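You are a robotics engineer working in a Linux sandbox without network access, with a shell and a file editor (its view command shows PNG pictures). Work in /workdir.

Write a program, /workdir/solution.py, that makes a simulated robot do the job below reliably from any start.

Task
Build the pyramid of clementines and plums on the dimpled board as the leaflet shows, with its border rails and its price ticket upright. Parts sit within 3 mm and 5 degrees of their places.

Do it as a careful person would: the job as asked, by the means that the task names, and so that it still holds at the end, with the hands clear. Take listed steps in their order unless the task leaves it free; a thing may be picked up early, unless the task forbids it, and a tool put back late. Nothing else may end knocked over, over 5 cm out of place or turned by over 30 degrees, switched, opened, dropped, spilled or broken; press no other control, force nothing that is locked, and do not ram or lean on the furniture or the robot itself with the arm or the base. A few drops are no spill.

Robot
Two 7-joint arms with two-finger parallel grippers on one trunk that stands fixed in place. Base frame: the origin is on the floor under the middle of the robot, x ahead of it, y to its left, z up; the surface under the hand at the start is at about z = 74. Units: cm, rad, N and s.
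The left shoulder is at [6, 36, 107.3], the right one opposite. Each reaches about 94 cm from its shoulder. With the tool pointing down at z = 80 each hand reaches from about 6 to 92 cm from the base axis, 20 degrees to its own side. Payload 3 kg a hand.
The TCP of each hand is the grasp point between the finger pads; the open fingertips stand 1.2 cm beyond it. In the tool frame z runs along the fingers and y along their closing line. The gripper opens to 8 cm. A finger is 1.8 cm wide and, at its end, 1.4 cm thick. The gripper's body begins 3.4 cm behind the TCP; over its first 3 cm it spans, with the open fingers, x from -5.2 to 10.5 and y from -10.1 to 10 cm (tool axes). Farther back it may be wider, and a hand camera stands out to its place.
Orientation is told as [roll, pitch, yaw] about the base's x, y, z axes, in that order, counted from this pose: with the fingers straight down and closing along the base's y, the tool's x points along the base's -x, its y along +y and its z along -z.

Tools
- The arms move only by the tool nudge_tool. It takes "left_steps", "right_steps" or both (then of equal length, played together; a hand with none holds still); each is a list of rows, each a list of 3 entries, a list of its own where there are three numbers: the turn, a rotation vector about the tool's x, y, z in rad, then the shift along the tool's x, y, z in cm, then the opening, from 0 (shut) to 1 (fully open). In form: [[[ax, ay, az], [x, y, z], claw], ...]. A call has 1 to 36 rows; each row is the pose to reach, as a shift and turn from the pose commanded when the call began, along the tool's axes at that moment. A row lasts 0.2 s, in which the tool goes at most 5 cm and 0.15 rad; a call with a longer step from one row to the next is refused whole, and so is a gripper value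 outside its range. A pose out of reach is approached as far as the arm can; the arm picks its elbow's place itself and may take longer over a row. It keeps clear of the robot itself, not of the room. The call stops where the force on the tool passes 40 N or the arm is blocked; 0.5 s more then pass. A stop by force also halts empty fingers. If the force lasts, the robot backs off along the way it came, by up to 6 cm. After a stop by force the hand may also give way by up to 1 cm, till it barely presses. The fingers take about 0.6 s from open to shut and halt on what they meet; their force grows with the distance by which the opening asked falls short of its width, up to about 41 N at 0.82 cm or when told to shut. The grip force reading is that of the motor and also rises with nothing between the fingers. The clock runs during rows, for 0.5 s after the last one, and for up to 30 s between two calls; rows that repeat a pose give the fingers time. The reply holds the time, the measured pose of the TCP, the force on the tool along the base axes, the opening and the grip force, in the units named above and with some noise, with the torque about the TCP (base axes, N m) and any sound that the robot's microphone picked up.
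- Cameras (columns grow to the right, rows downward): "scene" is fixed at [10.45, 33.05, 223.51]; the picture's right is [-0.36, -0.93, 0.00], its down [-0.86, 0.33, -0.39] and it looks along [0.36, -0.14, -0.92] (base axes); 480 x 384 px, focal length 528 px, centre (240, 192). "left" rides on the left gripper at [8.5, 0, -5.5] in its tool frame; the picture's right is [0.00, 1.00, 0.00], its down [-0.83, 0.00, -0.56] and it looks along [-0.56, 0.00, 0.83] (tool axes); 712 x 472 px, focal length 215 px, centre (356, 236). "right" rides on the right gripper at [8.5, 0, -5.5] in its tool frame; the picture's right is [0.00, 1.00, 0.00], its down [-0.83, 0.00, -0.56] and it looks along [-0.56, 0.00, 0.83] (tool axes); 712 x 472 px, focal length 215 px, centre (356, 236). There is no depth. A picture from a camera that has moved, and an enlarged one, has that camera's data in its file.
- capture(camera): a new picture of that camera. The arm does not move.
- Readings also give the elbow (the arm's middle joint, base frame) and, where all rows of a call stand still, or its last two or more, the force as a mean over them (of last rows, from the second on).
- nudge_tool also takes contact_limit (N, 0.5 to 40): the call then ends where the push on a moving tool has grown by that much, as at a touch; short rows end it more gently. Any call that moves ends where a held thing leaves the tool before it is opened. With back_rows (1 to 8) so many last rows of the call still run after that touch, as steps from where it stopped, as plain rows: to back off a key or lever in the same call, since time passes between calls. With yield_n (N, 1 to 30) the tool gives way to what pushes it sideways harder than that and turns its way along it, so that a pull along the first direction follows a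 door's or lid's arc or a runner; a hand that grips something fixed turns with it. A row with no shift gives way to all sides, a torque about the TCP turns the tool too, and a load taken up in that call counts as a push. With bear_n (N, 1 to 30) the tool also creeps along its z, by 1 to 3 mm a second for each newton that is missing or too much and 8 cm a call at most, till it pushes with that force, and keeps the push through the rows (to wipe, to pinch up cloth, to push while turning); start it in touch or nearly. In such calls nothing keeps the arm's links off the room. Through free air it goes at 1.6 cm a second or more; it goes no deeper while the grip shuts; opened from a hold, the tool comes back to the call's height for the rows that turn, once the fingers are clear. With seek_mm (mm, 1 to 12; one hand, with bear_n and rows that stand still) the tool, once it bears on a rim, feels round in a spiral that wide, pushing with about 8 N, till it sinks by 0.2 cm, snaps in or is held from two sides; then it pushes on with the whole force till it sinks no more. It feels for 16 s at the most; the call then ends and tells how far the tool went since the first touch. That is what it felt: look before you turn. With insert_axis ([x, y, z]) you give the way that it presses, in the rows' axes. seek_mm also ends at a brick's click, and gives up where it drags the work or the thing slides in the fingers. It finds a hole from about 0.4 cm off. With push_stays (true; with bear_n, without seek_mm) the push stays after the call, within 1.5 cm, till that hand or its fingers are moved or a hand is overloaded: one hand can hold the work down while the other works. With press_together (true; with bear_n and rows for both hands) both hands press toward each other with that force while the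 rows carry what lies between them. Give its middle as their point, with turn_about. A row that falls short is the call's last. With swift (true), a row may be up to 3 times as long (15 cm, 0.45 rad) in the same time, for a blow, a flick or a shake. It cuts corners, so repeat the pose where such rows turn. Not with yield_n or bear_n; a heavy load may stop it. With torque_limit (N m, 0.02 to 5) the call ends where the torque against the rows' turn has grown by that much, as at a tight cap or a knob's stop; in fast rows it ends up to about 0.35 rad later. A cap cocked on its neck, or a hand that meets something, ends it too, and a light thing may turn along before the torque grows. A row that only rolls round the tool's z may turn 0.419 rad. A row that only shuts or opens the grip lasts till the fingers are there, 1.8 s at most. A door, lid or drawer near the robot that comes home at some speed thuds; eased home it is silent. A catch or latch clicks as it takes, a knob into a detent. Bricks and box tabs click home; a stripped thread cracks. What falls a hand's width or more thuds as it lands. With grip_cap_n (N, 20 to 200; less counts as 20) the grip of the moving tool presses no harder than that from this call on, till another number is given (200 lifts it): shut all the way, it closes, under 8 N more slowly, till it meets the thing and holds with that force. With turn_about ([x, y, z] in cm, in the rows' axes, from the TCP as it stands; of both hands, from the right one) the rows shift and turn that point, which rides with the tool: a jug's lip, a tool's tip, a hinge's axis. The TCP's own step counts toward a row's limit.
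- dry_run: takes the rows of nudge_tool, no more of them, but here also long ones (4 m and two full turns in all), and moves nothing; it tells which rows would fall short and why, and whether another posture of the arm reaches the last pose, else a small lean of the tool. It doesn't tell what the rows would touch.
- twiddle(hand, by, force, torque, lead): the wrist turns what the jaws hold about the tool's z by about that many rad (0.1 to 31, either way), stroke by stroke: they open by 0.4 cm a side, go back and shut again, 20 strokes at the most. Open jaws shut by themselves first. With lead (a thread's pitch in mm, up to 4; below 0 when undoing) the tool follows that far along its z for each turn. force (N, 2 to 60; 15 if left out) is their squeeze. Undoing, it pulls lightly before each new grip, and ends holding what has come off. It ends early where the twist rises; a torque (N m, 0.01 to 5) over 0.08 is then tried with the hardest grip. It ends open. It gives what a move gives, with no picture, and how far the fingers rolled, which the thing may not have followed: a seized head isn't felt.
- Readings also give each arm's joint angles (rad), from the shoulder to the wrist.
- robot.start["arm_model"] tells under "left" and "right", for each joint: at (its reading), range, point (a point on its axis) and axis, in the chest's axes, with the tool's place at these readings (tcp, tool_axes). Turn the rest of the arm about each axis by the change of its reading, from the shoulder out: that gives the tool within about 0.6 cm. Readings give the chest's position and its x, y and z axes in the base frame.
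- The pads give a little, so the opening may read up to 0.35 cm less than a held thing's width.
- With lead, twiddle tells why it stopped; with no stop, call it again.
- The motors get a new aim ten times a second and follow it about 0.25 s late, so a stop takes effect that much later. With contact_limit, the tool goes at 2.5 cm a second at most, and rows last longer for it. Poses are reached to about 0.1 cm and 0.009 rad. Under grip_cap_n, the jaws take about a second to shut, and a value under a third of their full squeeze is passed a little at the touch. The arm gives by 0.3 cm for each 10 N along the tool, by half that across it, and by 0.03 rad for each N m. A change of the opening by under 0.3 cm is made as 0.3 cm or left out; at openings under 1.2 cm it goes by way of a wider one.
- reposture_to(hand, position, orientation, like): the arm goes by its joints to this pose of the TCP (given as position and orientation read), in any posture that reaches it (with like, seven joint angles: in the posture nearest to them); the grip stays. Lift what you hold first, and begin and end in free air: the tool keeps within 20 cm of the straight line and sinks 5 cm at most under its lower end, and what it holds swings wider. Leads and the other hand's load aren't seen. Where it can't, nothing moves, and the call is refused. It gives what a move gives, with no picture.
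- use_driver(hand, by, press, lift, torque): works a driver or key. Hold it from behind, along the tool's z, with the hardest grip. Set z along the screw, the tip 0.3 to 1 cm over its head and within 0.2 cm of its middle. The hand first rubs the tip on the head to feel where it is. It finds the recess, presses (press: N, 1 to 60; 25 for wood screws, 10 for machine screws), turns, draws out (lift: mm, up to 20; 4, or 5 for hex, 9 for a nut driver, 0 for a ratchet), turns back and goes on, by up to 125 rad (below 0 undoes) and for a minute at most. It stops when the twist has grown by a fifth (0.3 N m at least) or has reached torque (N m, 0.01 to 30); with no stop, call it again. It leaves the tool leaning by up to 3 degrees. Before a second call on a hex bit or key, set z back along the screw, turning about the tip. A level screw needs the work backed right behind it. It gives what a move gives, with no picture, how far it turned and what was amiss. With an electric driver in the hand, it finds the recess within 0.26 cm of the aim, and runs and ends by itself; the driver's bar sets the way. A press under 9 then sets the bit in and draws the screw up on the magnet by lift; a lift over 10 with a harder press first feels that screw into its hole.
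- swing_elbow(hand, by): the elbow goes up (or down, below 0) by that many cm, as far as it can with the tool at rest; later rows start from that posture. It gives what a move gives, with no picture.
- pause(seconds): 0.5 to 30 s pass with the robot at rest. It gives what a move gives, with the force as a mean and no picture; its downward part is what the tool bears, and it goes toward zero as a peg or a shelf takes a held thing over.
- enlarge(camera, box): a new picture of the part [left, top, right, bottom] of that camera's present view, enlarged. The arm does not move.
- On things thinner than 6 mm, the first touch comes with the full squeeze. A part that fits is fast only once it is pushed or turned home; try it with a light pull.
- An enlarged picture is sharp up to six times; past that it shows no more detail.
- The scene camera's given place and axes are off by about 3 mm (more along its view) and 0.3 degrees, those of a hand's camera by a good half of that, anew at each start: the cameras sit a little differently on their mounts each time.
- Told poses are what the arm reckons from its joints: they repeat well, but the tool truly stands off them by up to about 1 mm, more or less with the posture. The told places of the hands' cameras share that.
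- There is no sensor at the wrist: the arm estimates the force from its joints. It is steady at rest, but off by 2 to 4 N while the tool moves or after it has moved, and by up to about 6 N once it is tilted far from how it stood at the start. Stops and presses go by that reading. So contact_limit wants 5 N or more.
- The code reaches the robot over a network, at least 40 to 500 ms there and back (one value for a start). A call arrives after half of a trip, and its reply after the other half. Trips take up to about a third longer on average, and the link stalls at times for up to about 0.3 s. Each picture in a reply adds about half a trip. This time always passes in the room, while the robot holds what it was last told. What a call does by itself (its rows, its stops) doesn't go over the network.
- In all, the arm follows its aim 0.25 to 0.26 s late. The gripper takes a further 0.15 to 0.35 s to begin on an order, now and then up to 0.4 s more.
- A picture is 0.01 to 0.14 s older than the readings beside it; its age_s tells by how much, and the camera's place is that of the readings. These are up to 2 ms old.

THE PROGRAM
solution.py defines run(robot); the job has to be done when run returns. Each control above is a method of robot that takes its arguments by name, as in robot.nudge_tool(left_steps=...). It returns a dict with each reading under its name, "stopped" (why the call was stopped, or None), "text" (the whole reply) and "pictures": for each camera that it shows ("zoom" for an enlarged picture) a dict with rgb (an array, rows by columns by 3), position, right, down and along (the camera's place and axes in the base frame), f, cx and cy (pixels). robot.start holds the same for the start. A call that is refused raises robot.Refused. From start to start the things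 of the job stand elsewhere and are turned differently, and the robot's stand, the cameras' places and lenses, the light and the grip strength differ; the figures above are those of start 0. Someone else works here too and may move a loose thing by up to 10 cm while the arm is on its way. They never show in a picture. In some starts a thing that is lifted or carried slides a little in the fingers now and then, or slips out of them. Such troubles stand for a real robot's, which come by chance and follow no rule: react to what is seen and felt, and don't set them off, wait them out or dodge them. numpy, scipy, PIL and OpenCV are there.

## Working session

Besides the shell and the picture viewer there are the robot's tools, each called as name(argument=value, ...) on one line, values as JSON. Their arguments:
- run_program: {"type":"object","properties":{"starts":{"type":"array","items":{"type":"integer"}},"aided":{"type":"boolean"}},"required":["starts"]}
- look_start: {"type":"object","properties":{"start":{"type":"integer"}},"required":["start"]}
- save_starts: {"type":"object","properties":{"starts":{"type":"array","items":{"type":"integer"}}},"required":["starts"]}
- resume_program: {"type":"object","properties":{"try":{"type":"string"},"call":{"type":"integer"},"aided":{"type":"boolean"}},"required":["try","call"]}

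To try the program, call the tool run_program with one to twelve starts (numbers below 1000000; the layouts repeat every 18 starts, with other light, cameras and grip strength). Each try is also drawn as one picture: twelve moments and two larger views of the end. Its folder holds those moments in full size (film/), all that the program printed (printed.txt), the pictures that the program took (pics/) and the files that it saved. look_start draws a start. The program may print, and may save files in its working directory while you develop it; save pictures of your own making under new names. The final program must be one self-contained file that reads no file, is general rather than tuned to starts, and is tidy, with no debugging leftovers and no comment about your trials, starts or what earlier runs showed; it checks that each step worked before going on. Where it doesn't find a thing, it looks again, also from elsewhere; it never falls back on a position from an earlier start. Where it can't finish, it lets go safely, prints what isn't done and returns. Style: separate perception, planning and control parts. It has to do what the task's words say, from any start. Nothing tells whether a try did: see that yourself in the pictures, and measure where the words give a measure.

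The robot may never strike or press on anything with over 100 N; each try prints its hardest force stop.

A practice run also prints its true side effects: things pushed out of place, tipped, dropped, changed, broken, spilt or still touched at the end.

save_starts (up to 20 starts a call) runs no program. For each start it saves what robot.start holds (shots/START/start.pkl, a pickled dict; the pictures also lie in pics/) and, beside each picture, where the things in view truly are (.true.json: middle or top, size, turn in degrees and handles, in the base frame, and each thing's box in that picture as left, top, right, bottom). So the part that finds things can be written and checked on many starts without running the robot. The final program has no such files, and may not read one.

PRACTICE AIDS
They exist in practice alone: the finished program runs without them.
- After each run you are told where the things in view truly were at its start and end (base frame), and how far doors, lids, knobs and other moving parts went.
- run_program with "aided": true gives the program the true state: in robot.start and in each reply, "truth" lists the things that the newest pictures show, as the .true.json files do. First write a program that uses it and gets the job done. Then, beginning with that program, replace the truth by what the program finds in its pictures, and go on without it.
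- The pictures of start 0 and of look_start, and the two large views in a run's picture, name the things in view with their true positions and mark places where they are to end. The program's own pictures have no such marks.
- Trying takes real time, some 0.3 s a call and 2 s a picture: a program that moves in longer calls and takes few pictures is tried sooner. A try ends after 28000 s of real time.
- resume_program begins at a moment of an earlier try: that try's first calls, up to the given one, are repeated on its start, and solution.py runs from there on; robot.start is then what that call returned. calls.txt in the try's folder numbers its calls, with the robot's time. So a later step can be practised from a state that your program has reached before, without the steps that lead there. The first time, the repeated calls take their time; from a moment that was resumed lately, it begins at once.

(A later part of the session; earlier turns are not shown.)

```bash
cd /workdir && cat src/c_search.py src/d_scene.py
```

```text
# ======================================================================================================
# Perception: searching the table for things
# ======================================================================================================

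class Chart:
    """What some views show of level planes over a part of the room, as maps with rows along x."""

    def __init__(self, views, low, high, cell, solids=()):
        self.views, self.low, self.cell, self.solids = views, np.array(low, float), cell, solids
        self.x, self.y = np.meshgrid(np.arange(low[0], high[0], cell), np.arange(low[1], high[1], cell), indexing="ij")
        self.planes = {}

    def plane(self, z):
        if z not in self.planes:
            points = np.stack([self.x, self.y, np.full_like(self.x, z)], -1)
            self.planes[z] = []
            for view in self.views:
                coarse = view.sees(points[::2, ::2], self.solids)
                seen = coarse.repeat(2, 0).repeat(2, 1)[:self.x.shape[0], :self.x.shape[1]]
                weight = seen * (30 / norm(points - view.pose.p)) ** 4
                self.planes[z].append((view, view.project(points), weight))
        return self.planes[z]

    def map(self, name, z, unseen=0.0):
        total, weights = 1e-4 * unseen, 1e-4
        for view, pixels, weight in self.plane(z):
            total, weights = total + weight * view.shade(name, pixels), weights + weight
        return (total / weights).astype(np.float32)

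    def pits(self, z, radius):
        """How much darker a disc is than the ring around it."""
        light = self.map("light", z)
        return ramp(self.correlate(light, [(ring(1.5 * radius), 1), (ring(0.65 * radius), -1)]), 0.03, 0.3)

    def correlate(self, image, groups, yaw=0.0):
        """At each cell, the weighted sum of the image's means over groups of points around it."""
        size = int(max(norm(points).max() for points, _ in groups) / self.cell) + 2
        kernel = np.zeros((2 * size + 1, 2 * size + 1), np.float32)
        for points, weight in groups:
            cells = np.rint(points @ turn(Z * yaw)[:2, :2].T / self.cell).astype(int) + size
            np.add.at(kernel, (cells[:, 0], cells[:, 1]), weight / len(points))
        return cv2.filter2D(image.astype(np.float32), -1, kernel, borderType=cv2.BORDER_CONSTANT)

    def match(self, layers, yaws, z, count=1, apart=1.5):
        """The best level poses for a template of layers (map, groups), each with its score."""
        best, best_yaw = np.full(self.x.shape, -np.inf), np.zeros(self.x.shape)
        for yaw in yaws:
            score = sum(self.correlate(image, groups, yaw) for image, groups in layers)
            best_yaw[score > best] = yaw
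            best = np.maximum(best, score)
        found = []
        for _ in range(count):
            at = np.unravel_index(np.argmax(best), best.shape)
            found.append((float(best[at]), Pose.level(self.x[at], self.y[at], z, best_yaw[at])))
            best[np.hypot(self.x - self.x[at], self.y - self.y[at]) < apart] = -np.inf
        return found


def patch(x, y, step=0.25):
    spans = [np.linspace(a, b, int((b - a) / step) + 1) for a, b in (x, y)]
    return np.stack(np.meshgrid(*spans), -1).reshape(-1, 2)


def frame(x, y, inner, outer, step=0.25):
    """The points between two distances outside a rectangle (inside it, where they are below 0)."""
    points = patch((x[0] - outer, x[1] + outer), (y[0] - outer, y[1] + outer), step)
    return points[(np.abs(points - [np.mean(x), np.mean(y)]) - [np.ptp(x) / 2, np.ptp(y) / 2]).max(-1) >= inner]


def ring(radius):
    angles = np.arange(24) * np.pi / 12
    return radius * np.stack([np.cos(angles), np.sin(angles)], 1)


def disc(radius):
    points = patch(both(radius), both(radius))
    return points[norm(points) <= radius]


def degrees(first, last, step):
    return np.radians(np.arange(first, last + 1e-6, step))


def find_table(views):
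    """The table top is brighter than what lies beyond its front and its ends."""
    chart = Chart(views, (0, -110), (125, 110), 1.0)
    light = chart.map("light", TABLE_Z, -1.0)
    depth, width = TABLE_HALF
    groups = []
    for side in (-1, 1):
        groups.append((patch(-depth + side * np.array([1.5, 1.5]), both(width), 1.0), side))
        groups += [(patch((-depth, depth / 2), (end - np.sign(end) * side * 1.5,) * 2, 1.0), side / 2) for end in both(width)]
    score, pose = chart.match([(light, groups)], degrees(-20, 20, 1), TABLE_Z)[0]
    table = Thing("table", pose)
    return table if score > 0.5 and fit(table, views, [], reaches=(2.0, 1.2, 0.6, 0.3))[0] > 0.4 else None


def set_balance(view, table):
    """The commonest colour on the table top is its own."""
    points = patch((1 - TABLE_HALF[0], 6), both(TABLE_HALF[1] - 1), 0.5)
    points = table.pose.out(np.column_stack([points, 0 * points[:, 0]]))
    logs = np.log(view.sample(view.image, view.project(points[view.sees(points)])[None])[0] + 1e-3)
    logs = logs[logs[:, 1] > np.median(logs[:, 1]) - 0.1]
    chroma = logs - logs[:, 1:2]
    tint = np.median(chroma, axis=0)
    for share in (60, 40, 30):
        off = norm(chroma - tint)
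        tint = np.median(chroma[off <= np.percentile(off, share)], axis=0)
    view.camera.balance = np.exp(tint)


def table_chart(views, table, cell=0.25, solids=()):
    corners = table.pose.out([(x, y, 0) for x in both(TABLE_HALF[0]) for y in both(TABLE_HALF[1])])
    return Chart(views, corners.min(0)[:2] - 1, corners.max(0)[:2] + 1, cell, solids)


def find_leaflet(views, table):
    """The leaflet's foot is where its paper begins to hide the table top."""
    chart = table_chart(views, table, 0.5)
    wide, sides = both(LEAFLET_HALF - 0.5), np.array([0, LEAFLET_HALF + 1.5])
    beside = np.concatenate([patch((-1.5, 1.5), both(1.0)) + side * sides for side in (-1, 1)])
    layers = [(chart.map("white", TABLE_Z), [(patch((0.5, 3), wide), 1), (patch((-2.5, -0.5), wide), -1), (beside, -0.5)]),
              (chart.map("table", TABLE_Z), [(patch((0.5, 8), wide), -1), (patch((-1.5, -0.5), wide), 0.5), (beside, 0.5)])]
    best = None
    for _, pose in chart.match(layers, [table.pose.yaw], TABLE_Z, 4, 1.5):
        leaflet = Thing("leaflet", pose)
        support = fit(leaflet, views, [], ON_A_LEVEL[:5] + (1e-4,), (1.5, 1.0, 0.5, 0.3))[0]
        if support > (best[0] + 0.05 if best else 0.3) and table.pose.into(leaflet.pose.p)[0] > 0:
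            best = support, leaflet


def fit_board(pose, places, views, others, freedom=ON_A_LEVEL):
    """Fits a board that has these places filled, from a pose.  Returns the support and the level pose."""
    board, parts = Thing("board", pose), [Thing(place.kind, pose @ place.pose) for place in places]
    support, count = fit(board, views, others + parts + [board], freedom, riders=[p for p in parts if p.kind in RAILS])
    return support * (count > 40), Pose.level(*board.pose.p, board.pose.yaw)


def find_board(views, table, others, places, headings):
    """The board, by its dimples, its outline and its rails.  As the dimples repeat, several guesses are compared."""
    chart = table_chart(views, table, 0.3, solids_of(others))
    top = TABLE_Z + BOARD_TOP
    brown, bare = chart.map("brown", top), chart.map("table", top)
    inside, outside = frame(BOARD_X, BOARD_Y, -2.0, -0.5), frame(BOARD_X, BOARD_Y, 0.5, 1.5)
    layers = [(chart.pits(top, DIMPLE_R) * brown, [(DIMPLES, 1)]), (brown - bare, [(inside, 0.5), (outside, -0.3)])]
    bar = np.pad(patch(both(RAIL_BODY), both(0.7)), ((0, 0), (0, 1)))
    layers += [(chart.map(place.kind, top + RAIL_TOP), [(place.pose.out(bar)[:, :2], 0.25)])
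               for place in places if place.kind in RAILS]
    guesses = [pose for heading in headings for _, pose in chart.match(layers, heading + degrees(-45, 45, 3), TABLE_Z, 3, 2.0)]
    fits = [fit_board(pose, places, views, others) for pose in guesses]
    note("  guesses", sorted([round(f[0], 2) for f in fits])[::-1][:4])
    best = max(fits, key=lambda option: option[0])[1]
    fits = [fit_board(best.shifted([x, y, 0]), places, views, others) for x, y in ((0, 0), *(0.35 * unit(PEGS)))]
    return max(fits, key=lambda option: option[0])


def find_rails(kind, count, views, table, others):
    chart = table_chart(views, table, solids=[s for other in others if other.kind == "leaflet" for s in other.solids])
    top = TABLE_Z + RAIL_TOP
    length = RAIL_BODY if kind == "green rail" else RAIL_HALF
    colour = chart.map(kind, top)
    pits = chart.pits(top if kind == "white rail" else TABLE_Z + RAIL_TOP / 2, HOLE_R * 1.1)
    layers = [(colour, [(patch(both(length - 0.2), both(0.8)), 1), (frame(both(RAIL_HALF), both(RAIL_SIDE), 0.4, 1.0), -0.6)]),
              (pits, [(np.array([[-PEG_AT, 0], [PEG_AT, 0]]), 0.3)])]
    found = []
    for score, pose in chart.match(layers, degrees(0, 178, 2), TABLE_Z, count + 4, 2.5):
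        rail = Thing(kind, pose)
        if score > 0.6 and len(found) < count and fit(rail, views, others + found)[0] > 0.55 \
                and all(rail.gap_to(other) > -0.3 for other in others + found if other.kind in RAILS):
            found.append(rail)
    return found


def face_of(part, eye):
    """Points that show a part's colour to an eye."""
    if part.kind in RAILS:
        return part.pose.out(np.insert(patch(both(RAIL_BODY - 0.5), both(0.5), 0.5), 2, RAIL_TOP, axis=1))
    if part.kind == "ticket":
        return part.pose.out(np.insert(patch(both(TICKET_HALF[0] - 0.5), (2.0, TICKET_TOP - 0.4), 0.4), 1, 0, axis=1))
    rim, to_eye = edges_from(part, eye)[::3, 0], unit(eye - part.pose.p)
    return part.pose.p + FRUIT_R * np.concatenate([unit(rim * share + to_eye * (1 - share) * 2) for share in (0.3, 0.5, 0.7)])


def colour_share(part, views, others):
    """How much of the part's visible face has its colour; near views count most.  1 if next to none is visible."""
    total = weight = 1e-12
    for view in views:
        face, nearness = face_of(part, view.pose.p), norm(view.pose.p - part.pose.p) ** -4
        face = face[view.sees(face, solids_of(others, part))]
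        if len(face) > 5:
            total += view.shade(part.kind, view.project(face)[None]).sum() * nearness
            weight += len(face) * nearness
    return total / weight


def find_fruits(kind, count, views, table, others, heights=(2.8,)):
    """Up to count fruits of a kind, besides those among the others."""
    chart = table_chart(views, table, 0.4, [s for other in others if other.kind == "leaflet" for s in other.solids])
    guesses = []
    for height in heights:
        layers = [(chart.map(kind, TABLE_Z + height), [(disc(2.5), 1), (ring(3.4), -0.25)])]
        guesses += chart.match(layers, [0.0], TABLE_Z + height, 20, 3.0)
    found = []
    for score, pose in sorted(guesses, key=lambda guess: -guess[0]):
        known = [other for other in others + found if other.kind in FRUITS]
        if score < 0.45 or len(found) == count or any(norm(pose.p - other.pose.p) < 3.0 for other in known):
            continue
        fruit = Thing(kind, pose)
        support, number = fit(fruit, views, others + found, (1.0, 1.0, 1.0) + NO_TURN, (1.0,) + REACHES)
        if support > 0.5 and number > 15 and colour_share(fruit, views, others + found) > 0.6 \
                and fruit.pose.p[2] > TABLE_Z + 1.8 and all(norm(fruit.pose.p - other.pose.p) > 4.3 for other in known):
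            found.append(fruit)
    return found


def find_ticket(views, table, others):
    """The ticket and the holder that it stands in."""
    chart = table_chart(views, table, solids=[s for other in others for s in other.solids])
    x, y = both(HOLDER_HALF[0]), both(HOLDER_HALF[1])
    face = patch(both(TICKET_HALF[0] - 0.2), (0, 0))
    layers = [(chart.map("brown", TABLE_Z + HOLDER_TOP, 0.3), [(frame(x, y, -0.9, -0.1), 1), (frame(x, y, 1.0, 2.0), -1)])]
    beyond = np.array([(end, 0) for end in both(TICKET_HALF[0] + 2.0)])
    layers += [(chart.map("ticket", TABLE_Z + height, 0.2), [(face, 0.3), (beyond, -0.3)]) for height in (2.0, 3.6, 5.2)]
    layers += [(chart.map("ticket", TABLE_Z + 6.5), [(face, -0.3)])]
    best = None
    for _, pose in chart.match(layers, degrees(0, 177, 3), TABLE_Z, 4, 1.0):
        holder, ticket = Thing("holder", pose), Thing("ticket", pose.shifted(Z * TICKET_FOOT))
        support = fit(holder, views, others + [ticket])[0]
        ticket.pose = holder.pose.shifted(Z * TICKET_FOOT)
        support = min(support, fit(ticket, views, others + [holder], IN_A_SLOT)[0])
        ticket.pose = holder.pose.shifted(Z * TICKET_FOOT)
        if support > (best[0] if best else 0.4):
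            best = support, ticket, holder
    return best and best[1:]


# ======================================================================================================
# Perception: keeping track of the things
# ======================================================================================================

PARTS = {kind: sum(place.kind == kind for place in PLACES) for kind in WIDTH}
SIDEWAYS = [(x, y, 0, 0, 0, 0) for x, y in ((1.2, 0), (-1.2, 0), (0, 1.2), (0, -1.2))]
SLIDES = sorted(((x, 0, z, 0, pitch, 0) for x in (0, 1.1, -1.1, 2.2, -2.2) for z in (0, -0.7)
                 for pitch in (0, 0.12, -0.12, 0.26, -0.26)), key=lambda slide: norm(np.array(slide) * [1, 1, 1, 9, 9, 9]))[1:]


def in_sight(thing, view, others):
    """The share of the thing's edges that a view shows."""
    points = thing.pose.out(edges_from(thing, view.pose.p)[:, 0])
    return view.sees(points, solids_of(others, thing)).mean()


class Scene:
    def __init__(self):
        self.table = self.leaflet = self.board = self.last_seen = None
        self.things = []

    def loose(self, kind=None):
        return [thing for thing in self.things if thing.kind in ([kind] if kind else PARTS)
                and not thing.place and not thing.hold]

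    def placed(self):
        return [thing for thing in self.things if thing.place]

    def beside_board(self):
        return [thing for thing in self.things if thing is not self.board and not thing.place]

    def empty(self, places):
        return [place for place in places if not any(thing.place is place for thing in self.things)]

    def missing(self, kind=None):
        kinds = [kind] if kind else PARTS
        return sum(PARTS[k] for k in kinds) - sum(thing.kind in kinds for thing in self.things)

    def on_board(self, thing):
        return self.board.solids[0].distance(thing.pose.p * [1, 1, 0] + Z * TABLE_Z) < 0.5

    def space(self, *but):
        return Space(self.table, [thing for thing in self.things if thing not in but and not thing.hold])

    def forget(self, thing):
        note("lost", thing.kind, thing.pose.p)
        self.things.remove(thing)
        self.last_seen = thing.pose.p

    def seat(self, thing, place):
        thing.pose, thing.hold, thing.place = self.board.pose @ place.pose, None, place

    def move_board(self, pose):
        self.board.pose = pose
        for thing in self.placed():
            self.seat(thing, thing.place)

    def find_setting(self, views):
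        """The table and the leaflet."""
        self.table = find_table(views)
        if self.table:
            for view in views[-2:]:
                set_balance(view, self.table)
            self.leaflet = find_leaflet(views, self.table)
        self.things = [self.leaflet] if self.leaflet else []
        return bool(self.leaflet)

    def refine_setting(self, views):
        fit(self.table, views, self.things, reaches=(1.0, 0.5, 0.3))
        self.leaflet.pose = Pose(self.leaflet.pose.p, self.table.pose.R)
        fit(self.leaflet, views, self.things, ON_A_LEVEL[:3] + NO_TURN, (1.0, 0.6, 0.3))

    def locate_board(self, views):
        """The support and the pose of the best fit of the board.  One that was seen before has not turned round."""
        headings = [self.board.pose.yaw] if self.board else degrees(0, 270, 90)
        return find_board(views, self.table, self.beside_board(), [thing.place for thing in self.placed()], headings)

    def find_board(self, view):
        support, pose = self.locate_board([view])
        note("  find board", support, pose.p, np.degrees(pose.yaw))
        if support < (0.55 if self.placed() else 0.75):
            return False
        if not self.board:
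            self.board = Thing("board", pose)
            self.things.append(self.board)
        self.move_board(pose)
        return True

    def discover(self, views):
        """Searches the views for the parts that are not accounted for.  One that lies in its place counts as placed."""
        heights = (2.8, 4.8, 7.2) if self.placed() else (2.8,)
        known = len(self.things)
        for kind in FRUITS:
            if self.missing(kind):
                self.things += find_fruits(kind, self.missing(kind), views, self.table, self.things, heights)
        for kind in RAILS:
            if self.missing(kind):
                self.things += find_rails(kind, self.missing(kind), views, self.table, self.things)
        note("found", [(t.kind, t.pose.p.round(1).tolist()) for t in self.things[known:]][:3])
        if self.missing("ticket"):
            others = [thing for thing in self.things if thing.kind != "holder"]
            found = find_ticket(views, self.table, others)
            self.things = others + list(found) if found else self.things
        for place in self.empty(PLACES):
            for thing in self.loose(place.kind):
                if place.miss(self.board, thing.pose)[0] < 1.2 and self.sits(place, views, thing):
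                    self.seat(thing, place)
            if place.kind not in FRUITS and self.missing(place.kind) and self.empty([place]) and self.sits(place, views):
                self.things.append(Thing(place.kind, self.board.pose))
                self.seat(self.things[-1], place)

    def track_board(self, view):
        """Brings the board's pose up to date.  Fails unless it is about where it was, and fits no better a dimple farther on."""
        fit_from = functools.partial(fit_board, places=[thing.place for thing in self.placed()], views=[view],
                                     others=self.beside_board(), freedom=(1, 1, 0.03, 1e-4, 1e-4, 0.1))
        support, pose = fit_from(self.board.pose)
        change = self.board.pose.inv() @ pose
        if support < 0.85 or norm(change.p) > 0.3: note("  board", support, change.p, np.degrees(change.yaw))
        rivals = (fit_from(pose @ Pose((x, y, 0)))[0] for x, y in DIMPLES if (x == 0) != (y == 0))
        if support < 0.55 or norm(pose.p - self.board.pose.p) > 1.0 or support < 0.85 and max(rivals) > support:
            return False
        self.move_board(pose)
        return True

    def track_held(self, thing, view):
        """Finds how the part really lies between the fingers."""
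        thing.pose = view.tool @ thing.hold
        if thing.kind in FRUITS:
            support = refit(thing, [view], self.things, (0.3, 0.1, 0.3) + NO_TURN, [], (0.9, 0.5, 0.3, 0.15))
        elif thing.kind == "ticket":
            support = fit_edge_on(thing, view, max(TABLE_Z + SLOT_TOP - thing.pose.p[2], 0))
            fit(thing, [view], self.things, (1e-3, 0.1, 1e-3, 0.005, 1e-4, 0.005), (0.2, 0.12, 0.08))
        else:
            support = refit(thing, [view], self.things, (0.5, 0.1, 0.3, 0.003, 0.08, 0.01), SLIDES, (0.8, 0.5, 0.3, 0.15, 0.1))
        change = (view.tool @ thing.hold).inv() @ thing.pose
        if thing.kind not in FRUITS or support < 0.6 or norm(change.p) > 0.3: note("  held", support, change.p, np.degrees(rotation_vector(change.R)))
        if support > 0.45:
            thing.hold = view.tool.inv() @ thing.pose
        thing.pose = view.tool @ thing.hold
        return support > 0.45

    def track_loose(self, view, wanted=None, enough=0.7):
        """Brings the loose parts near the camera up to date, and looks for those that are no longer where they were.
        The wanted one has to show enough of its edges."""
        count = len(self.things)
        for thing in self.loose():
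            if thing is wanted or norm(thing.pose.p - view.pose.p) < 28 and in_sight(thing, view, self.things) > 0.7:
                before, fruit = thing.pose, thing.kind in FRUITS
                riders = [holder for holder in self.things if (thing.kind, holder.kind) == ("ticket", "holder")]
                support = refit(thing, [view], self.things, (1, 1, 0.3) + NO_TURN if fruit else ON_A_LEVEL,
                                SIDEWAYS if thing is wanted else [], (0.9,) + REACHES, riders)
                coloured = not fruit or colour_share(thing, [view], self.things) > 0.6
                if thing is wanted and (support < 0.85 or norm(thing.pose.p - before.p) > 0.5 or not fruit) or support < 0.3 or not coloured: note("  loose", thing.kind, support, coloured, thing.pose.p - before.p)
                if support < (enough if thing is wanted else 0.2 if fruit else 0.4) - 0.2 * len(riders) or not coloured:
                    self.forget(thing)
                elif support < 0.7 and thing is not wanted:
                    carry(thing, riders, before)
        if len(self.things) < count:
            self.discover([view])

    def evidence(self, place, views, but):
        """How well the views show the edges, and the colour, of the right part at a place."""
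        thing = Thing(place.kind, self.board.pose @ place.pose)
        others = [other for other in self.things if other is not but]
        freedom = (0.5, 0.5, 0.3) + NO_TURN if place.kind in FRUITS else (0.3, 0.3, 0.3, 0.01, 0.03, 0.03)
        support = fit(thing, views, others, IN_A_SLOT if place.kind == "ticket" else freedom)[0]
        distance, angle = place.miss(self.board, thing.pose)
        share = colour_share(thing, views, others)
        if place.kind not in FRUITS or support < 0.6 or share < 0.7 or distance > 0.25: note("  sits", place.kind, support, share, distance, np.degrees(angle))
        return support * (distance < 0.6 and angle < np.radians(5)), share

    def sits(self, place, views, but=None):
        edges, colour = self.evidence(place, views, but)
        return edges > 0.5 and place.kind not in FRUITS or edges > 0.3 and colour > 0.55 and place.kind not in RAILS

    def inspect(self, views):
        """Forgets the placed parts whose places lie open to a view and do not show them."""
        for thing in self.placed():
            clear = [view for view in views if in_sight(thing, view, self.things) > 0.6]
            if clear and sum(self.evidence(thing.place, clear, thing)) < 0.8:
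                self.forget(thing)
```

```bash
cd /workdir && cat src/e_plan.py src/f_control.py
```

```text
# ======================================================================================================
# Planning: stances of the hand, the room around the arm, and routes
# ======================================================================================================
# A stance is (x, y, z, yaw, lean x, lean y): fingers down, turned by yaw, then pointing towards the lean.
# A side is 1 for the left arm and -1 for the right one.

def stance_axes(stances):
    stances = np.asarray(stances, float)
    return turn(stances[..., 5:6] * X - stances[..., 4:5] * Y) @ turn(stances[..., 3:4] * Z) @ FINGERS_DOWN


def stance_pose(stance):
    return Pose(stance[:3], stance_axes(stance))


def bearing(side, points):
    return np.arctan2(points[..., 1] - side * SHOULDER[1], points[..., 0] - SHOULDER[0])


def stance_of(side, pose):
    """The stance of a tool pose, with the yaw as the wrist gets there."""
    lean = unit(pose.R[:2, 2]) * np.arccos(np.clip(-pose.R[2, 2], -1, 1))
    yaw = Pose(pose.p, turn([-lean[1], lean[0], 0]) @ pose.R @ FINGERS_DOWN).yaw
    middle = bearing(side, pose.p) + side * WRIST_TURN.mean()
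    return np.array([*pose.p, middle + wrap(yaw - middle), *lean])


def moved(stances, shift):
    return stances + np.concatenate(np.broadcast_arrays(shift, np.zeros(3)), -1)


def drawn_back(stances, distance):
    return moved(stances, -distance * stance_axes(stances)[..., 2])


def between(a, b, step, turn_step):
    """Stances from just after a up to b."""
    count = int(max(norm(b[:3] - a[:3]) / step, norm(b[3:] - a[3:]) / turn_step)) + 1
    return a + np.outer(np.arange(1, count + 1) / count, b - a)


def arm_balls(side, stances):
    """The wrist's middle, and the centres and radii of balls that cover the wrist and the forearm."""
    tcp, along = stances[:, :3], stance_axes(stances)[:, :, 2]
    ahead = unit((tcp - WRIST_BACK * along - SHOULDER * [1, side, 1]) * [1, 1, 0])
    forearm = unit(ahead - 0.5 * Z)
    across = unit(forearm - along * (forearm * along).sum(-1, keepdims=True))
    wrist, inwards = tcp - WRIST_BACK * along - WRIST_ASIDE * across, side * np.cross(along, across)
    balls = [(tcp - back * along, 4.6) for back in (12.5, 15, 17.5, 20, 23, 26)]
    balls += [(wrist + 4.4 * across, 5.0), (wrist, 5.6), (wrist + 4 * inwards, 5.6), (wrist + 8 * inwards, 5.4),
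              (wrist + 7 * inwards - 7 * forearm, 5.0), (wrist - 16 * forearm, 7.0)]
    return wrist, np.stack([centre for centre, _ in balls], 1), np.array([radius for _, radius in balls])


def ease(side, stances):
    """1 or more where the arm is at ease, falling to 0 at the end of its reach."""
    stretch = norm(arm_balls(side, stances)[0] - SHOULDER * [1, side, 1])
    twist = side * (stances[:, 3] - bearing(side, stances))
    return np.min([(stretch - STRETCH[0]) / 3, (STRETCH[1] - stretch) / 2,
                   (twist - WRIST_TURN[0]) / 0.3, (WRIST_TURN[1] - twist) / 0.3], axis=0)


def strain(side, stances):
    spare = ease(side, stances)
    return np.where(spare < 0, np.inf, ramp(spare, 1, 0))


def crowding_of(share):
    """0 with a full share of the berth, growing as it shrinks, and fast once a touch is likely."""
    return 5 * np.maximum(1 - share, 0) ** 2 + 60 * np.maximum(0.15 - share, 0)


class Space:
    """What the arm has to keep clear of, each solid with the berth that it should be given."""

    FAR = 4.0

    def __init__(self, table, things):
        depth, width = TABLE_HALF
        room = [(Box.span(both(99), both(99), (-9, 0)), 1.4), (Box.span((depth, 99), both(99), (0, 99)), 1.4)]
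        for side in (-1, 1):
            room += [(Box.span((-depth - 15, depth), (side * (width + 2), side * 99), (0, 12)), 1.6),
                     (Box.span((depth - 16, depth), (side * (width + 1), side * 99), (0, 30)), 1.6)]
        self.obstacles = [(solid.placed(table.pose), berth) for solid, berth in room]
        for thing in things:
            berth = 1.6 if thing.kind == "leaflet" else 0.5 if thing.place or thing.kind == "board" else 0.9
            self.obstacles += [(solid, berth) for solid in thing.solids]
        self.table, self.things = table, things
        self.leaflet = next(thing for thing in things if thing.kind == "leaflet")

    def gaps(self, side, stances, gap, load=(), obstacles=None):
        """The distance, for each stance and each obstacle, of the arm and of the solids in its hand."""
        boxes = finger_solids(gap) + HAND_BODY + HAND_FITTINGS + [part for part in load if isinstance(part, Box)]
        parts = boxes + [part for part in load if isinstance(part, Ball)]
        wire = np.concatenate([box.wire(0.7) for box in boxes])
        tcp, axes = stances[:, :3], stance_axes(stances)
        _, centres, radii = arm_balls(side, stances)
        middle = tcp - 5 * axes[:, :, 2]
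        span = norm(wire + 5 * Z).max() + self.FAR
        gaps = []
        for solid, _ in obstacles or self.obstacles:
            least = np.minimum((solid.distance(centres) - radii).min(1), self.FAR)
            near = solid.distance(middle) < span
            if near.any():
                probes, radius = solid.probes()
                probes = (probes - tcp[near, None]) @ axes[near]
                found = [part.distance(probes).min(1) - radius for part in parts]
                if isinstance(solid, Box):
                    turned = axes[near].transpose(0, 2, 1)
                    found.append(solid.distance(tcp[near, None] + wire @ turned).min(1))
                    found += [solid.distance(tcp[near] + ball.centre @ turned) - ball.radius for ball in parts[len(boxes):]]
                least[near] = np.minimum(least[near], np.min(found, axis=0))
            gaps.append(least)
        return np.stack(gaps, 1)

    def crowding(self, side, stances, gap, load=()):
        return crowding_of((self.gaps(side, stances, gap, load) / [berth for _, berth in self.obstacles]).min(1))

    def near_wall(self, side, a, b, gap, load=()):
        return self.gaps(side, between(a, b, 1.5, 0.1), gap, load, self.obstacles[1:2]).min() < 2.0

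    def route(self, side, start, goal, gap, load=()):
        """Stances that lead to the goal over the things on the table, or None."""
        goods = Box.span(both(99), both(99), (0, 5.7)).placed(self.table.pose)
        obstacles = self.obstacles + [(goods, 0.3)]
        berths = 1.0 + np.array([berth for _, berth in obstacles])
        ends = np.array([start, goal])
        end_gaps = self.gaps(side, ends, gap, load, obstacles)
        nodes = np.concatenate([ends, self.detours(side, start), self.detours(side, goal)])
        nodes = nodes[np.isfinite(strain(side, nodes)) | (np.arange(len(nodes)) < 2)]
        costs = norm((nodes[:, None] - nodes) * [1, 1, 1.3, 8, 15, 15]) + 0.5

        def shortfall(stances):
            gaps = self.gaps(side, stances, gap, load, obstacles)
            slack = 0.12 * norm(stances[:, None, :3] - ends[:, :3])[..., None] - 0.1
            needed = np.minimum(berths, (end_gaps + slack).min(1))
            return np.where((gaps < np.minimum(needed, 0.3 * berths)).any(1), np.inf, np.maximum(needed - gaps, 0).max(1))

        blocked = 2 + np.flatnonzero(np.isinf(shortfall(nodes[2:])))
        costs[blocked] = costs[:, blocked] = np.inf
        checked = set()
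        while True:
            total, before = dijkstra(costs, indices=1, return_predecessors=True)
            if not np.isfinite(total[0]):
                return None
            chain = [0]
            while chain[-1] != 1:
                chain.append(before[chain[-1]])
            legs = [leg for leg in zip(chain, chain[1:]) if leg not in checked]
            if not legs:
                return nodes[chain[1:]]
            for a, b in legs:
                stances = between(nodes[a], nodes[b], 1.2, 0.1)
                beyond = np.isinf(strain(side, stances[3:])).any()
                costs[a, b] = costs[b, a] = np.inf if beyond else costs[a, b] + 40 * shortfall(stances).max()
                checked |= {(a, b), (b, a)}

    def detours(self, side, stance):
        """Stances above, beside and short of a stance, which lead round the leaflet and the shoulder and over the pyramid."""
        x, y, _ = self.leaflet.pose.into(stance[:3])
        aside = (0, 4 * np.sign(y), 9 * np.sign(y)) if x > -14 and abs(y) > LEAFLET_HALF - 5 else (0,)
        shifts = [self.leaflet.pose.R @ (back, out, 0) for out in aside for back in {-0.25 * abs(out), min(-14 - x, 0)}]
        outwards = (stance[:3] - SHOULDER * [1, side, 1]) * [1, 1, 0]
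        shifts += [unit(outwards) * out for out in (4, 8) if norm(outwards) < 36]
        nodes = [moved(stance, shift + Z * rise) for shift in shifts for rise in (0, 3.5, 7, 12)]
        return np.array([node for node in nodes if (node != stance).any()] + [drawn_back(stance, 6)])

    def way_out(self, point):
        """The step by which a hand above a point gets out into the open."""
        x, y, _ = self.leaflet.pose.into(point)
        return self.leaflet.pose.R @ (-1.0, 5.0 * np.sign(y), 1.0) if x > -3 else self.leaflet.pose.R @ (-2.0, 0, 3.0)


# ======================================================================================================
# Planning: how to take a part and how to put it down
# ======================================================================================================

HALF_TURN = Pose.level(0, 0, 0, np.pi)
FRUIT_DEPTH = 0.5
APPROACH = 4.5
HOPELESS = 16.0
LONGEST_PULL = 4.2


class Move:
    """A stance at which the fingers open to gap or shut from it; hold is the part's pose in the tool frame.
    The way leads there; from its last stance, the gate, the hand looks at its work.  It may drag the part to an end."""

    def __init__(self, stance, way, gap, hold, cost, end=None):
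        self.stance, self.way, self.gate, self.end = stance, way, way[-1], end
        self.gap, self.hold, self.cost = gap, hold, cost


def best_stance(space, side, stances, costs, gap, bound=np.inf):
    """The index and cost of the best stance under the bound, with the room on the way in and out counted in."""
    stations = [(stances, 1.0), (drawn_back(stances, APPROACH), 0.4), (moved(stances, Z * APPROACH), 0.3),
                (drawn_back(stances, APPROACH / 2), 0.2)]
    costs = costs + np.max([strain(side, station) for station, _ in stations], axis=0)
    best, order = None, np.argsort(costs)
    for first in range(0, len(order), 32):
        batch = order[first:first + 32]
        for station, weight in stations:
            batch = batch[costs[batch] < bound]
            if len(batch):
                costs[batch] += weight * space.crowding(side, station[batch], gap)
        if len(batch) and costs[batch].min() < bound:
            best = batch[np.argmin(costs[batch])]
            bound = costs[best]
    return best, bound


def preference(now, failed=()):
    """The cost of stances: for turning away from the present one, and for being like those that failed."""
    def cost(stances):
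        change = norm(stances[:, 3:] - now[3:])
        likeness = sum(ramp(norm((stances - stance) * [0.1, 0.1, 0.1, 1, 2, 2]), 0.7, 0.2) for stance in failed)
        return 0.12 * change + 0.2 * (change > 0.06) + 1.5 * likeness
    return cost


def attitudes(first_yaw, leans, ways):
    """Rows of (yaw, lean x, lean y) all round."""
    leans = [(0, 0)] + [lean * np.array([np.cos(way), np.sin(way)]) for lean in np.radians(leans)
                        for way in first_yaw + np.arange(ways) * 2 * np.pi / ways]
    return np.array([[yaw, *lean] for yaw in wrap(first_yaw, np.pi / 12) + degrees(-270, 270, 15) for lean in leans])


def round_stances(centre, rows, inside):
    """Stances of these attitudes that bring the point inside, of the tool frame, to the centre."""
    stances = np.column_stack([np.tile(centre, (len(rows), 1)), rows])
    return moved(stances, -(stance_axes(stances) @ np.asarray(inside)[..., None])[..., 0])


def plan_fruit_take(space, side, fruit, bias, last=None):
    """Takes the best of a grid of attitudes.  In a tight corner, the best of several parts of the grid are
    reshaped for more room.  last is an earlier plan to start from."""
    middle = Z * FRUIT_DEPTH

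    def best_of(rows, gap, price, bound):
        stances = round_stances(fruit.pose.p, rows, middle)
        costs = price + 2 * norm(rows[:, 1:]) + bias(stances)
        best, cost = best_stance(space, side, stances, costs, gap, bound)
        return None if best is None else Move(stances[best], [drawn_back(stances[best], APPROACH)], gap, Pose(middle), cost)

    if last:
        move = best_of(last.stance[None, 3:], last.gap, 0, 2.0) if len(last.way) == 1 else thread_in(space, side, fruit, last)
        if move and move.cost < max(last.cost + 2, 2.0):
            return move
    grid = attitudes(0.0, (12, 24, 35), 8)
    move = best_of(grid, 7.2, 0, 1.5) or best_of(grid, 5.9, 0.6, 1.8)
    if move:
        return move
    sector = np.floor(grid[:, 0] / np.radians(45))
    seeds = filter(None, (best_of(grid[sector == k], 7.2, 0, 200) for k in np.unique(sector)))
    for seed in sorted(seeds, key=lambda seed: seed.cost)[:5]:
        option = thread_in(space, side, fruit, seed)
        option.cost += bias(option.stance[None])[0]
        if option.cost < (move.cost if move else HOPELESS):
            move = option
        if move and move.cost < 3.0:
            break
    return move


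def thread_in(space, side, fruit, seed):
    """Reshapes a way to a fruit for the most room.  The unknowns are the hand's attitude, the fruit's place between
    the fingers, and how far the gate lies off the straight way back."""
    gap, way_out = FULL_GAP - 0.1, space.way_out(fruit.pose.p)
    obstacles = space.obstacles + [(fruit.solids[0], 0.6)]
    berths = np.array([berth for _, berth in obstacles])
    usual, scales = np.array([0, 0, 0, 0, 0, FRUIT_DEPTH] + [0] * 6), np.array([9, .5, .5, .4, 2, .6, 5, 5, 4, .7, .5, .5])
    low = np.array([-9, -1.1, -1.1, -0.3, -1.1, 0.1, -4, -4, -2, -1, -1, -1])
    high = np.array([9, 1.1, 1.1, 0.3, 1.1, 0.7, 4, 4, 2, 1, 1, 1])

    def stations(rows):
        grips = round_stances(fruit.pose.p, rows[:, :3], rows[:, 3:6])
        gates = drawn_back(grips, APPROACH) + rows[:, 6:]
        return np.stack([grips + share * (gates - grips) for share in np.linspace(0, 1, 5)]
                        + [moved(gates, share * way_out) for share in (0.3, 0.6, 1.0)], 1)

    def shares(rows):
        """The share of each berth that is kept at each station, by the arm and by the fruit on its way out."""
        stances = stations(rows).reshape(-1, 6)
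        kept = space.gaps(side, stances, gap, obstacles=obstacles) / berths
        centres = stances[:, :3] + stance_axes(stances)[:, :, 2] * FRUIT_DEPTH
        carried = [(solid.distance(centres) - FRUIT_R + 0.5) / 0.9 for solid, _ in space.obstacles[1:]]
        return np.column_stack([kept, np.min(carried, axis=0), 0.3 + ease(side, stances)]).reshape(len(rows), -1)

    def misfit(rows):
        return np.column_stack([np.maximum(1 - shares(rows), 0) ** 2, 0.25 * (rows - usual) / scales])

    def slopes(row):
        values = misfit(row + np.vstack([np.zeros(12), np.diag(scales * 2e-3)]))
        return (values[1:] - values[0]).T / (scales * 2e-3)

    row = np.array([*seed.stance[3:], *seed.hold.p, *(seed.gate - drawn_back(seed.stance, APPROACH))])
    row = least_squares(lambda r: misfit(r[None])[0], np.clip(row, low + 1e-3, high - 1e-3), slopes, (low, high),
                        x_scale=np.minimum(scales, 1), ftol=3e-3, max_nfev=30).x
    way = stations(row[None])[0]
    cost = 1.0 + 2 * norm(row[1:3]) + crowding_of(shares(row[None]).min()) + strain(side, way).max()
    return Move(way[0], [way[-1], way[4]], gap, Pose(row[3:6]), cost)


def plank_hold(shift, height, pitch):
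    return Pose((-shift, 0, height), turn(Y * np.radians(pitch)) @ FINGERS_DOWN).inv()


def plank_holds(kind):
    """Ways to hold a rail or the ticket, the best first: shifted along it, higher, pitched about the closing line."""
    if kind == "ticket":
        heights, shifts, pitches = (TICKET_TOP - 0.3,), (0, -1.2, 1.2), (0, -10, 10, -20, 20)
    else:
        heights, shifts, pitches = (RAIL_TOP - 0.35, RAIL_TOP), (-1.8, 0, -3.5, 2.5, -5.5), (0, -12, 12, -24, 24)
    holds = [(plank_hold(shift, height, pitch), 0.3 * (j + k) + abs(pitch) / 12)
             for j, height in enumerate(heights) for k, shift in enumerate(shifts) for pitch in pitches]
    return sorted(holds, key=lambda option: option[1])


def plank_stances(side, pose, hold):
    return np.array([stance_of(side, end @ hold.inv()) for end in (pose, pose @ HALF_TURN)])


def plan_plank_take(space, side, plank, target, bias):
    """A rail or the ticket has to be taken in such a way that it can then be put at the target."""
    move, width = None, WIDTH[plank.kind]
    for hold, price in plank_holds(plank.kind):
        put = price < (move.cost if move else HOPELESS) and plan_put(space, side, plank.kind, hold, target, bias)
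        stances = plank_stances(side, plank.pose, hold)
        for spare, extra in ((2.0, 0), (1.2, 0.2), (0.7, 0.6)) if put else ():
            costs = price + extra + put.cost + bias(stances)
            best, cost = best_stance(space, side, stances, costs, width + spare, move.cost if move else 2 * HOPELESS)
            if best is not None and cost - put.cost < HOPELESS:
                move = Move(stances[best], [moved(stances[best], Z * APPROACH)], width + spare, hold, cost)
    return move


def plan_take(space, side, thing, target, bias, last=None):
    """The space is that without the thing."""
    if thing.kind in FRUITS:
        return plan_fruit_take(space, side, thing, bias, last)
    return plan_plank_take(space, side, thing, target, bias)


def plan_put(space, side, kind, hold, target, bias):
    """How to put down a part that is held so.  Where the fingers have no room, a fruit is let go a little higher."""
    gap, hover = max(WIDTH[kind] + 0.7, 1.4), 2.8 if kind == "ticket" else APPROACH
    if kind in FRUITS:
        stances = round_stances(target.p, attitudes(target.yaw, (16,), 8), hold.p)
        drops = np.repeat((0.1, 0.4, 0.7, 1.0, 1.4, 1.9, 2.4), len(stances))
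        stances = moved(np.tile(stances, (7, 1)), np.outer(drops, Z))
        costs = drops + 1.5 * norm(stances[:, 4:])
    else:
        stances, costs = plank_stances(side, target, hold), 0
    best, cost = best_stance(space, side, stances, costs + bias(stances), gap, HOPELESS)
    return None if best is None else Move(stances[best], [moved(stances[best], Z * hover)], gap, hold, cost)


def plan_pull(table, leaflet, board, places, limit):
    """The shift of the board away from the leaflet that gives the hand room at those of the places that need it."""
    space, away = Space(table, [leaflet]), -leaflet.pose.R[:, 0]
    pulls = np.arange(0, max(limit, 0) + 0.01, 0.1)
    costs = 0.1 * pulls + 0.5 * (pulls > 0)
    for place in (place for place in places if place.kind not in FRUITS):
        options = [space.crowding(side, moved(stance, np.outer(pulls, away)), WIDTH[place.kind] + 0.8)
                   for side in (1, -1) for stance in plank_stances(side, board.pose @ place.pose, plank_holds(place.kind)[0][0])]
        costs += np.min(options, axis=0)
    return away * pulls[np.argmin(costs)]


def plan_swivel(space, side, ticket, holder, bias):
    """The hand is too wide to straddle a ticket that stands close along the wall.  Shut askew on it, the fingers swivel
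    it with its holder; they can then draw it a little way to where there is room.  The space is that without the two."""
    away, gap = -space.leaflet.pose.R[:, 0], 6.5
    end = min((ticket.pose.shifted(away * pull) @ Pose.level(0, 0, 0, angle)
               for pull in (2.0, LONGEST_PULL - 0.6) for angle in degrees(-22, 22, 11)),
              key=lambda pose: min(price + space.crowding(side, plank_stances(side, pose, hold), 1.5).min()
                                   for hold, price in plank_holds("ticket")))
    crowded, uprights = Space(space.table, space.things + [ticket]), space.obstacles[1:]
    move, skews = None, degrees(-70, 70, 10)
    for shift, pitch, flip in itertools.product((0, -2, 2), (0, -7, 7, -15, 15, -30, 30), (Pose(), HALF_TURN)):
        hold = plank_hold(shift, TICKET_TOP - 0.3, pitch)
        load = [solid.placed(hold) for solid in Thing("holder", ticket.pose.inv() @ holder.pose).solids]
        straight, last = ticket.pose @ flip @ hold.inv(), stance_of(side, end @ flip @ hold.inv())
        stances = np.array([stance_of(side, Pose(straight.p, turn(Z * skew) @ straight.R)) for skew in skews])
        room = np.min([space.gaps(side, stances + share * (last - stances), 1.0, load, uprights).min(1)
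                       for share in (0, 0.3, 0.6, 1)], axis=0)
        costs = crowding_of(room / 1.2) + strain(side, last[None]) + np.abs(stances[:, 3] - last[3]) + abs(pitch) / 30
        best, cost = best_stance(crowded, side, stances, costs + bias(stances), gap, move.cost if move else HOPELESS)
        if best is not None:
            move = Move(stances[best], [moved(stances[best], Z * APPROACH)], gap, hold, cost, last)
    return move


# ======================================================================================================
# Control: moving one arm
# ======================================================================================================

ROW_TIME, ROWS_PER_CALL = 0.2, 30
TRAVEL_SPEED, CREEP_SPEED = 9.0, 2.4
TOUCH_FORCE, LEAST_SQUEEZE, FRUIT_PINCH = 8.0, 1.5, 0.54


class Arm:
    def __init__(self, robot, side):
        self.robot, self.side, self.name = robot, side, "left" if side > 0 else "right"
        self.read(robot.start)
        self.camera, self.opening, self.load = Camera(), 1.0, None

    def read(self, reply):
        axes = Rotation.from_euler("xyz", reply[self.name + "_orientation"]).as_matrix() @ FINGERS_DOWN
        self.pose, self.gap = Pose(reply[self.name + "_position"], axes), reply[self.name + "_finger_gap"]
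        self.squeeze = reply[self.name + "_finger_force"]

    @property
    def stance(self):
        return stance_of(self.side, self.pose)

    def near(self, stance, distance=0.5, angle=0.05):
        off = self.stance - stance
        return norm(off[:3]) < distance and norm(off[3:]) < angle

    def send(self, poses, **options):
        """Plays rows to these poses and tells whether they ran to their end."""
        steps = [self.pose.inv() @ pose for pose in poses]
        rows = [[rotation_vector(step.R).tolist(), step.p.tolist(), self.opening] for step in steps]
        reply = self.robot.nudge_tool(**{self.name + "_steps": rows}, **options)
        self.read(reply)
        trace(self, reply, poses[-1])
        if reply["stopped"]:
            self.wait(1.5)
        return not reply["stopped"]

    def wait(self, seconds):
        self.read(self.robot.pause(seconds=seconds))

    def move(self, stances, **options):
        """Goes through the stances in straight lines, slowing down at each, and tells whether it got there."""
        rows, here = [], self.stance
        for stance in stances:
            count = len(between(here, stance, TRAVEL_SPEED * ROW_TIME, 0.085)) + 1
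            shares = np.arange(1, count + 1) / count
            rows += list(here + np.outer(shares ** 2 * (3 - 2 * shares), stance - here))
            here = stance
        for part in np.array_split(np.array(rows), -(-len(rows) // ROWS_PER_CALL)):
            if not self.send([stance_pose(row) for row in part], **options) or not self.near(part[-1], 1.5, 0.1):
                return False
        return True

    def creep(self, stance, limit=TOUCH_FORCE, speed=CREEP_SPEED):
        """Goes to a stance close by, ever more slowly, and stops at a touch.  Returns by how much it fell short."""
        here = self.stance
        count = len(between(here, stance, speed * ROW_TIME / 1.5, 0.025))
        rows = here + np.outer(np.sin(np.arange(1, count + 1) / count * np.pi / 2), stance - here)
        for part in np.array_split(rows, -(-count // ROWS_PER_CALL)):
            if not self.send([stance_pose(row) for row in part], contact_limit=limit):
                break
        return norm(self.pose.p - stance[:3])

    def open(self, gap):
        """Drives the fingers to a gap."""
        gap = min(gap, FULL_GAP)
        if abs(self.opening * FULL_GAP - gap) > 0.01:
            self.opening = gap / FULL_GAP
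            self.send([self.pose])

    def shut(self, kind):
        """Grips a part, and tells whether it is there.  Fruit would bruise in the shut jaws, so it is only pinched."""
        self.open(WIDTH[kind] - FRUIT_PINCH if kind in FRUITS else 0.0)
        if not self.holds(kind):
            self.wait(1.0)
        return self.holds(kind)

    def holds(self, kind):
        return 0.4 * WIDTH[kind] < self.gap < WIDTH[kind] + 0.35 and self.squeeze > LEAST_SQUEEZE

    def look(self):
        if self.load:
            self.load.pose = self.pose @ self.load.hold
        picture = self.robot.capture(camera=self.name)["pictures"][self.name]
        return View(picture, self.camera, self.pose, self.gap)
```

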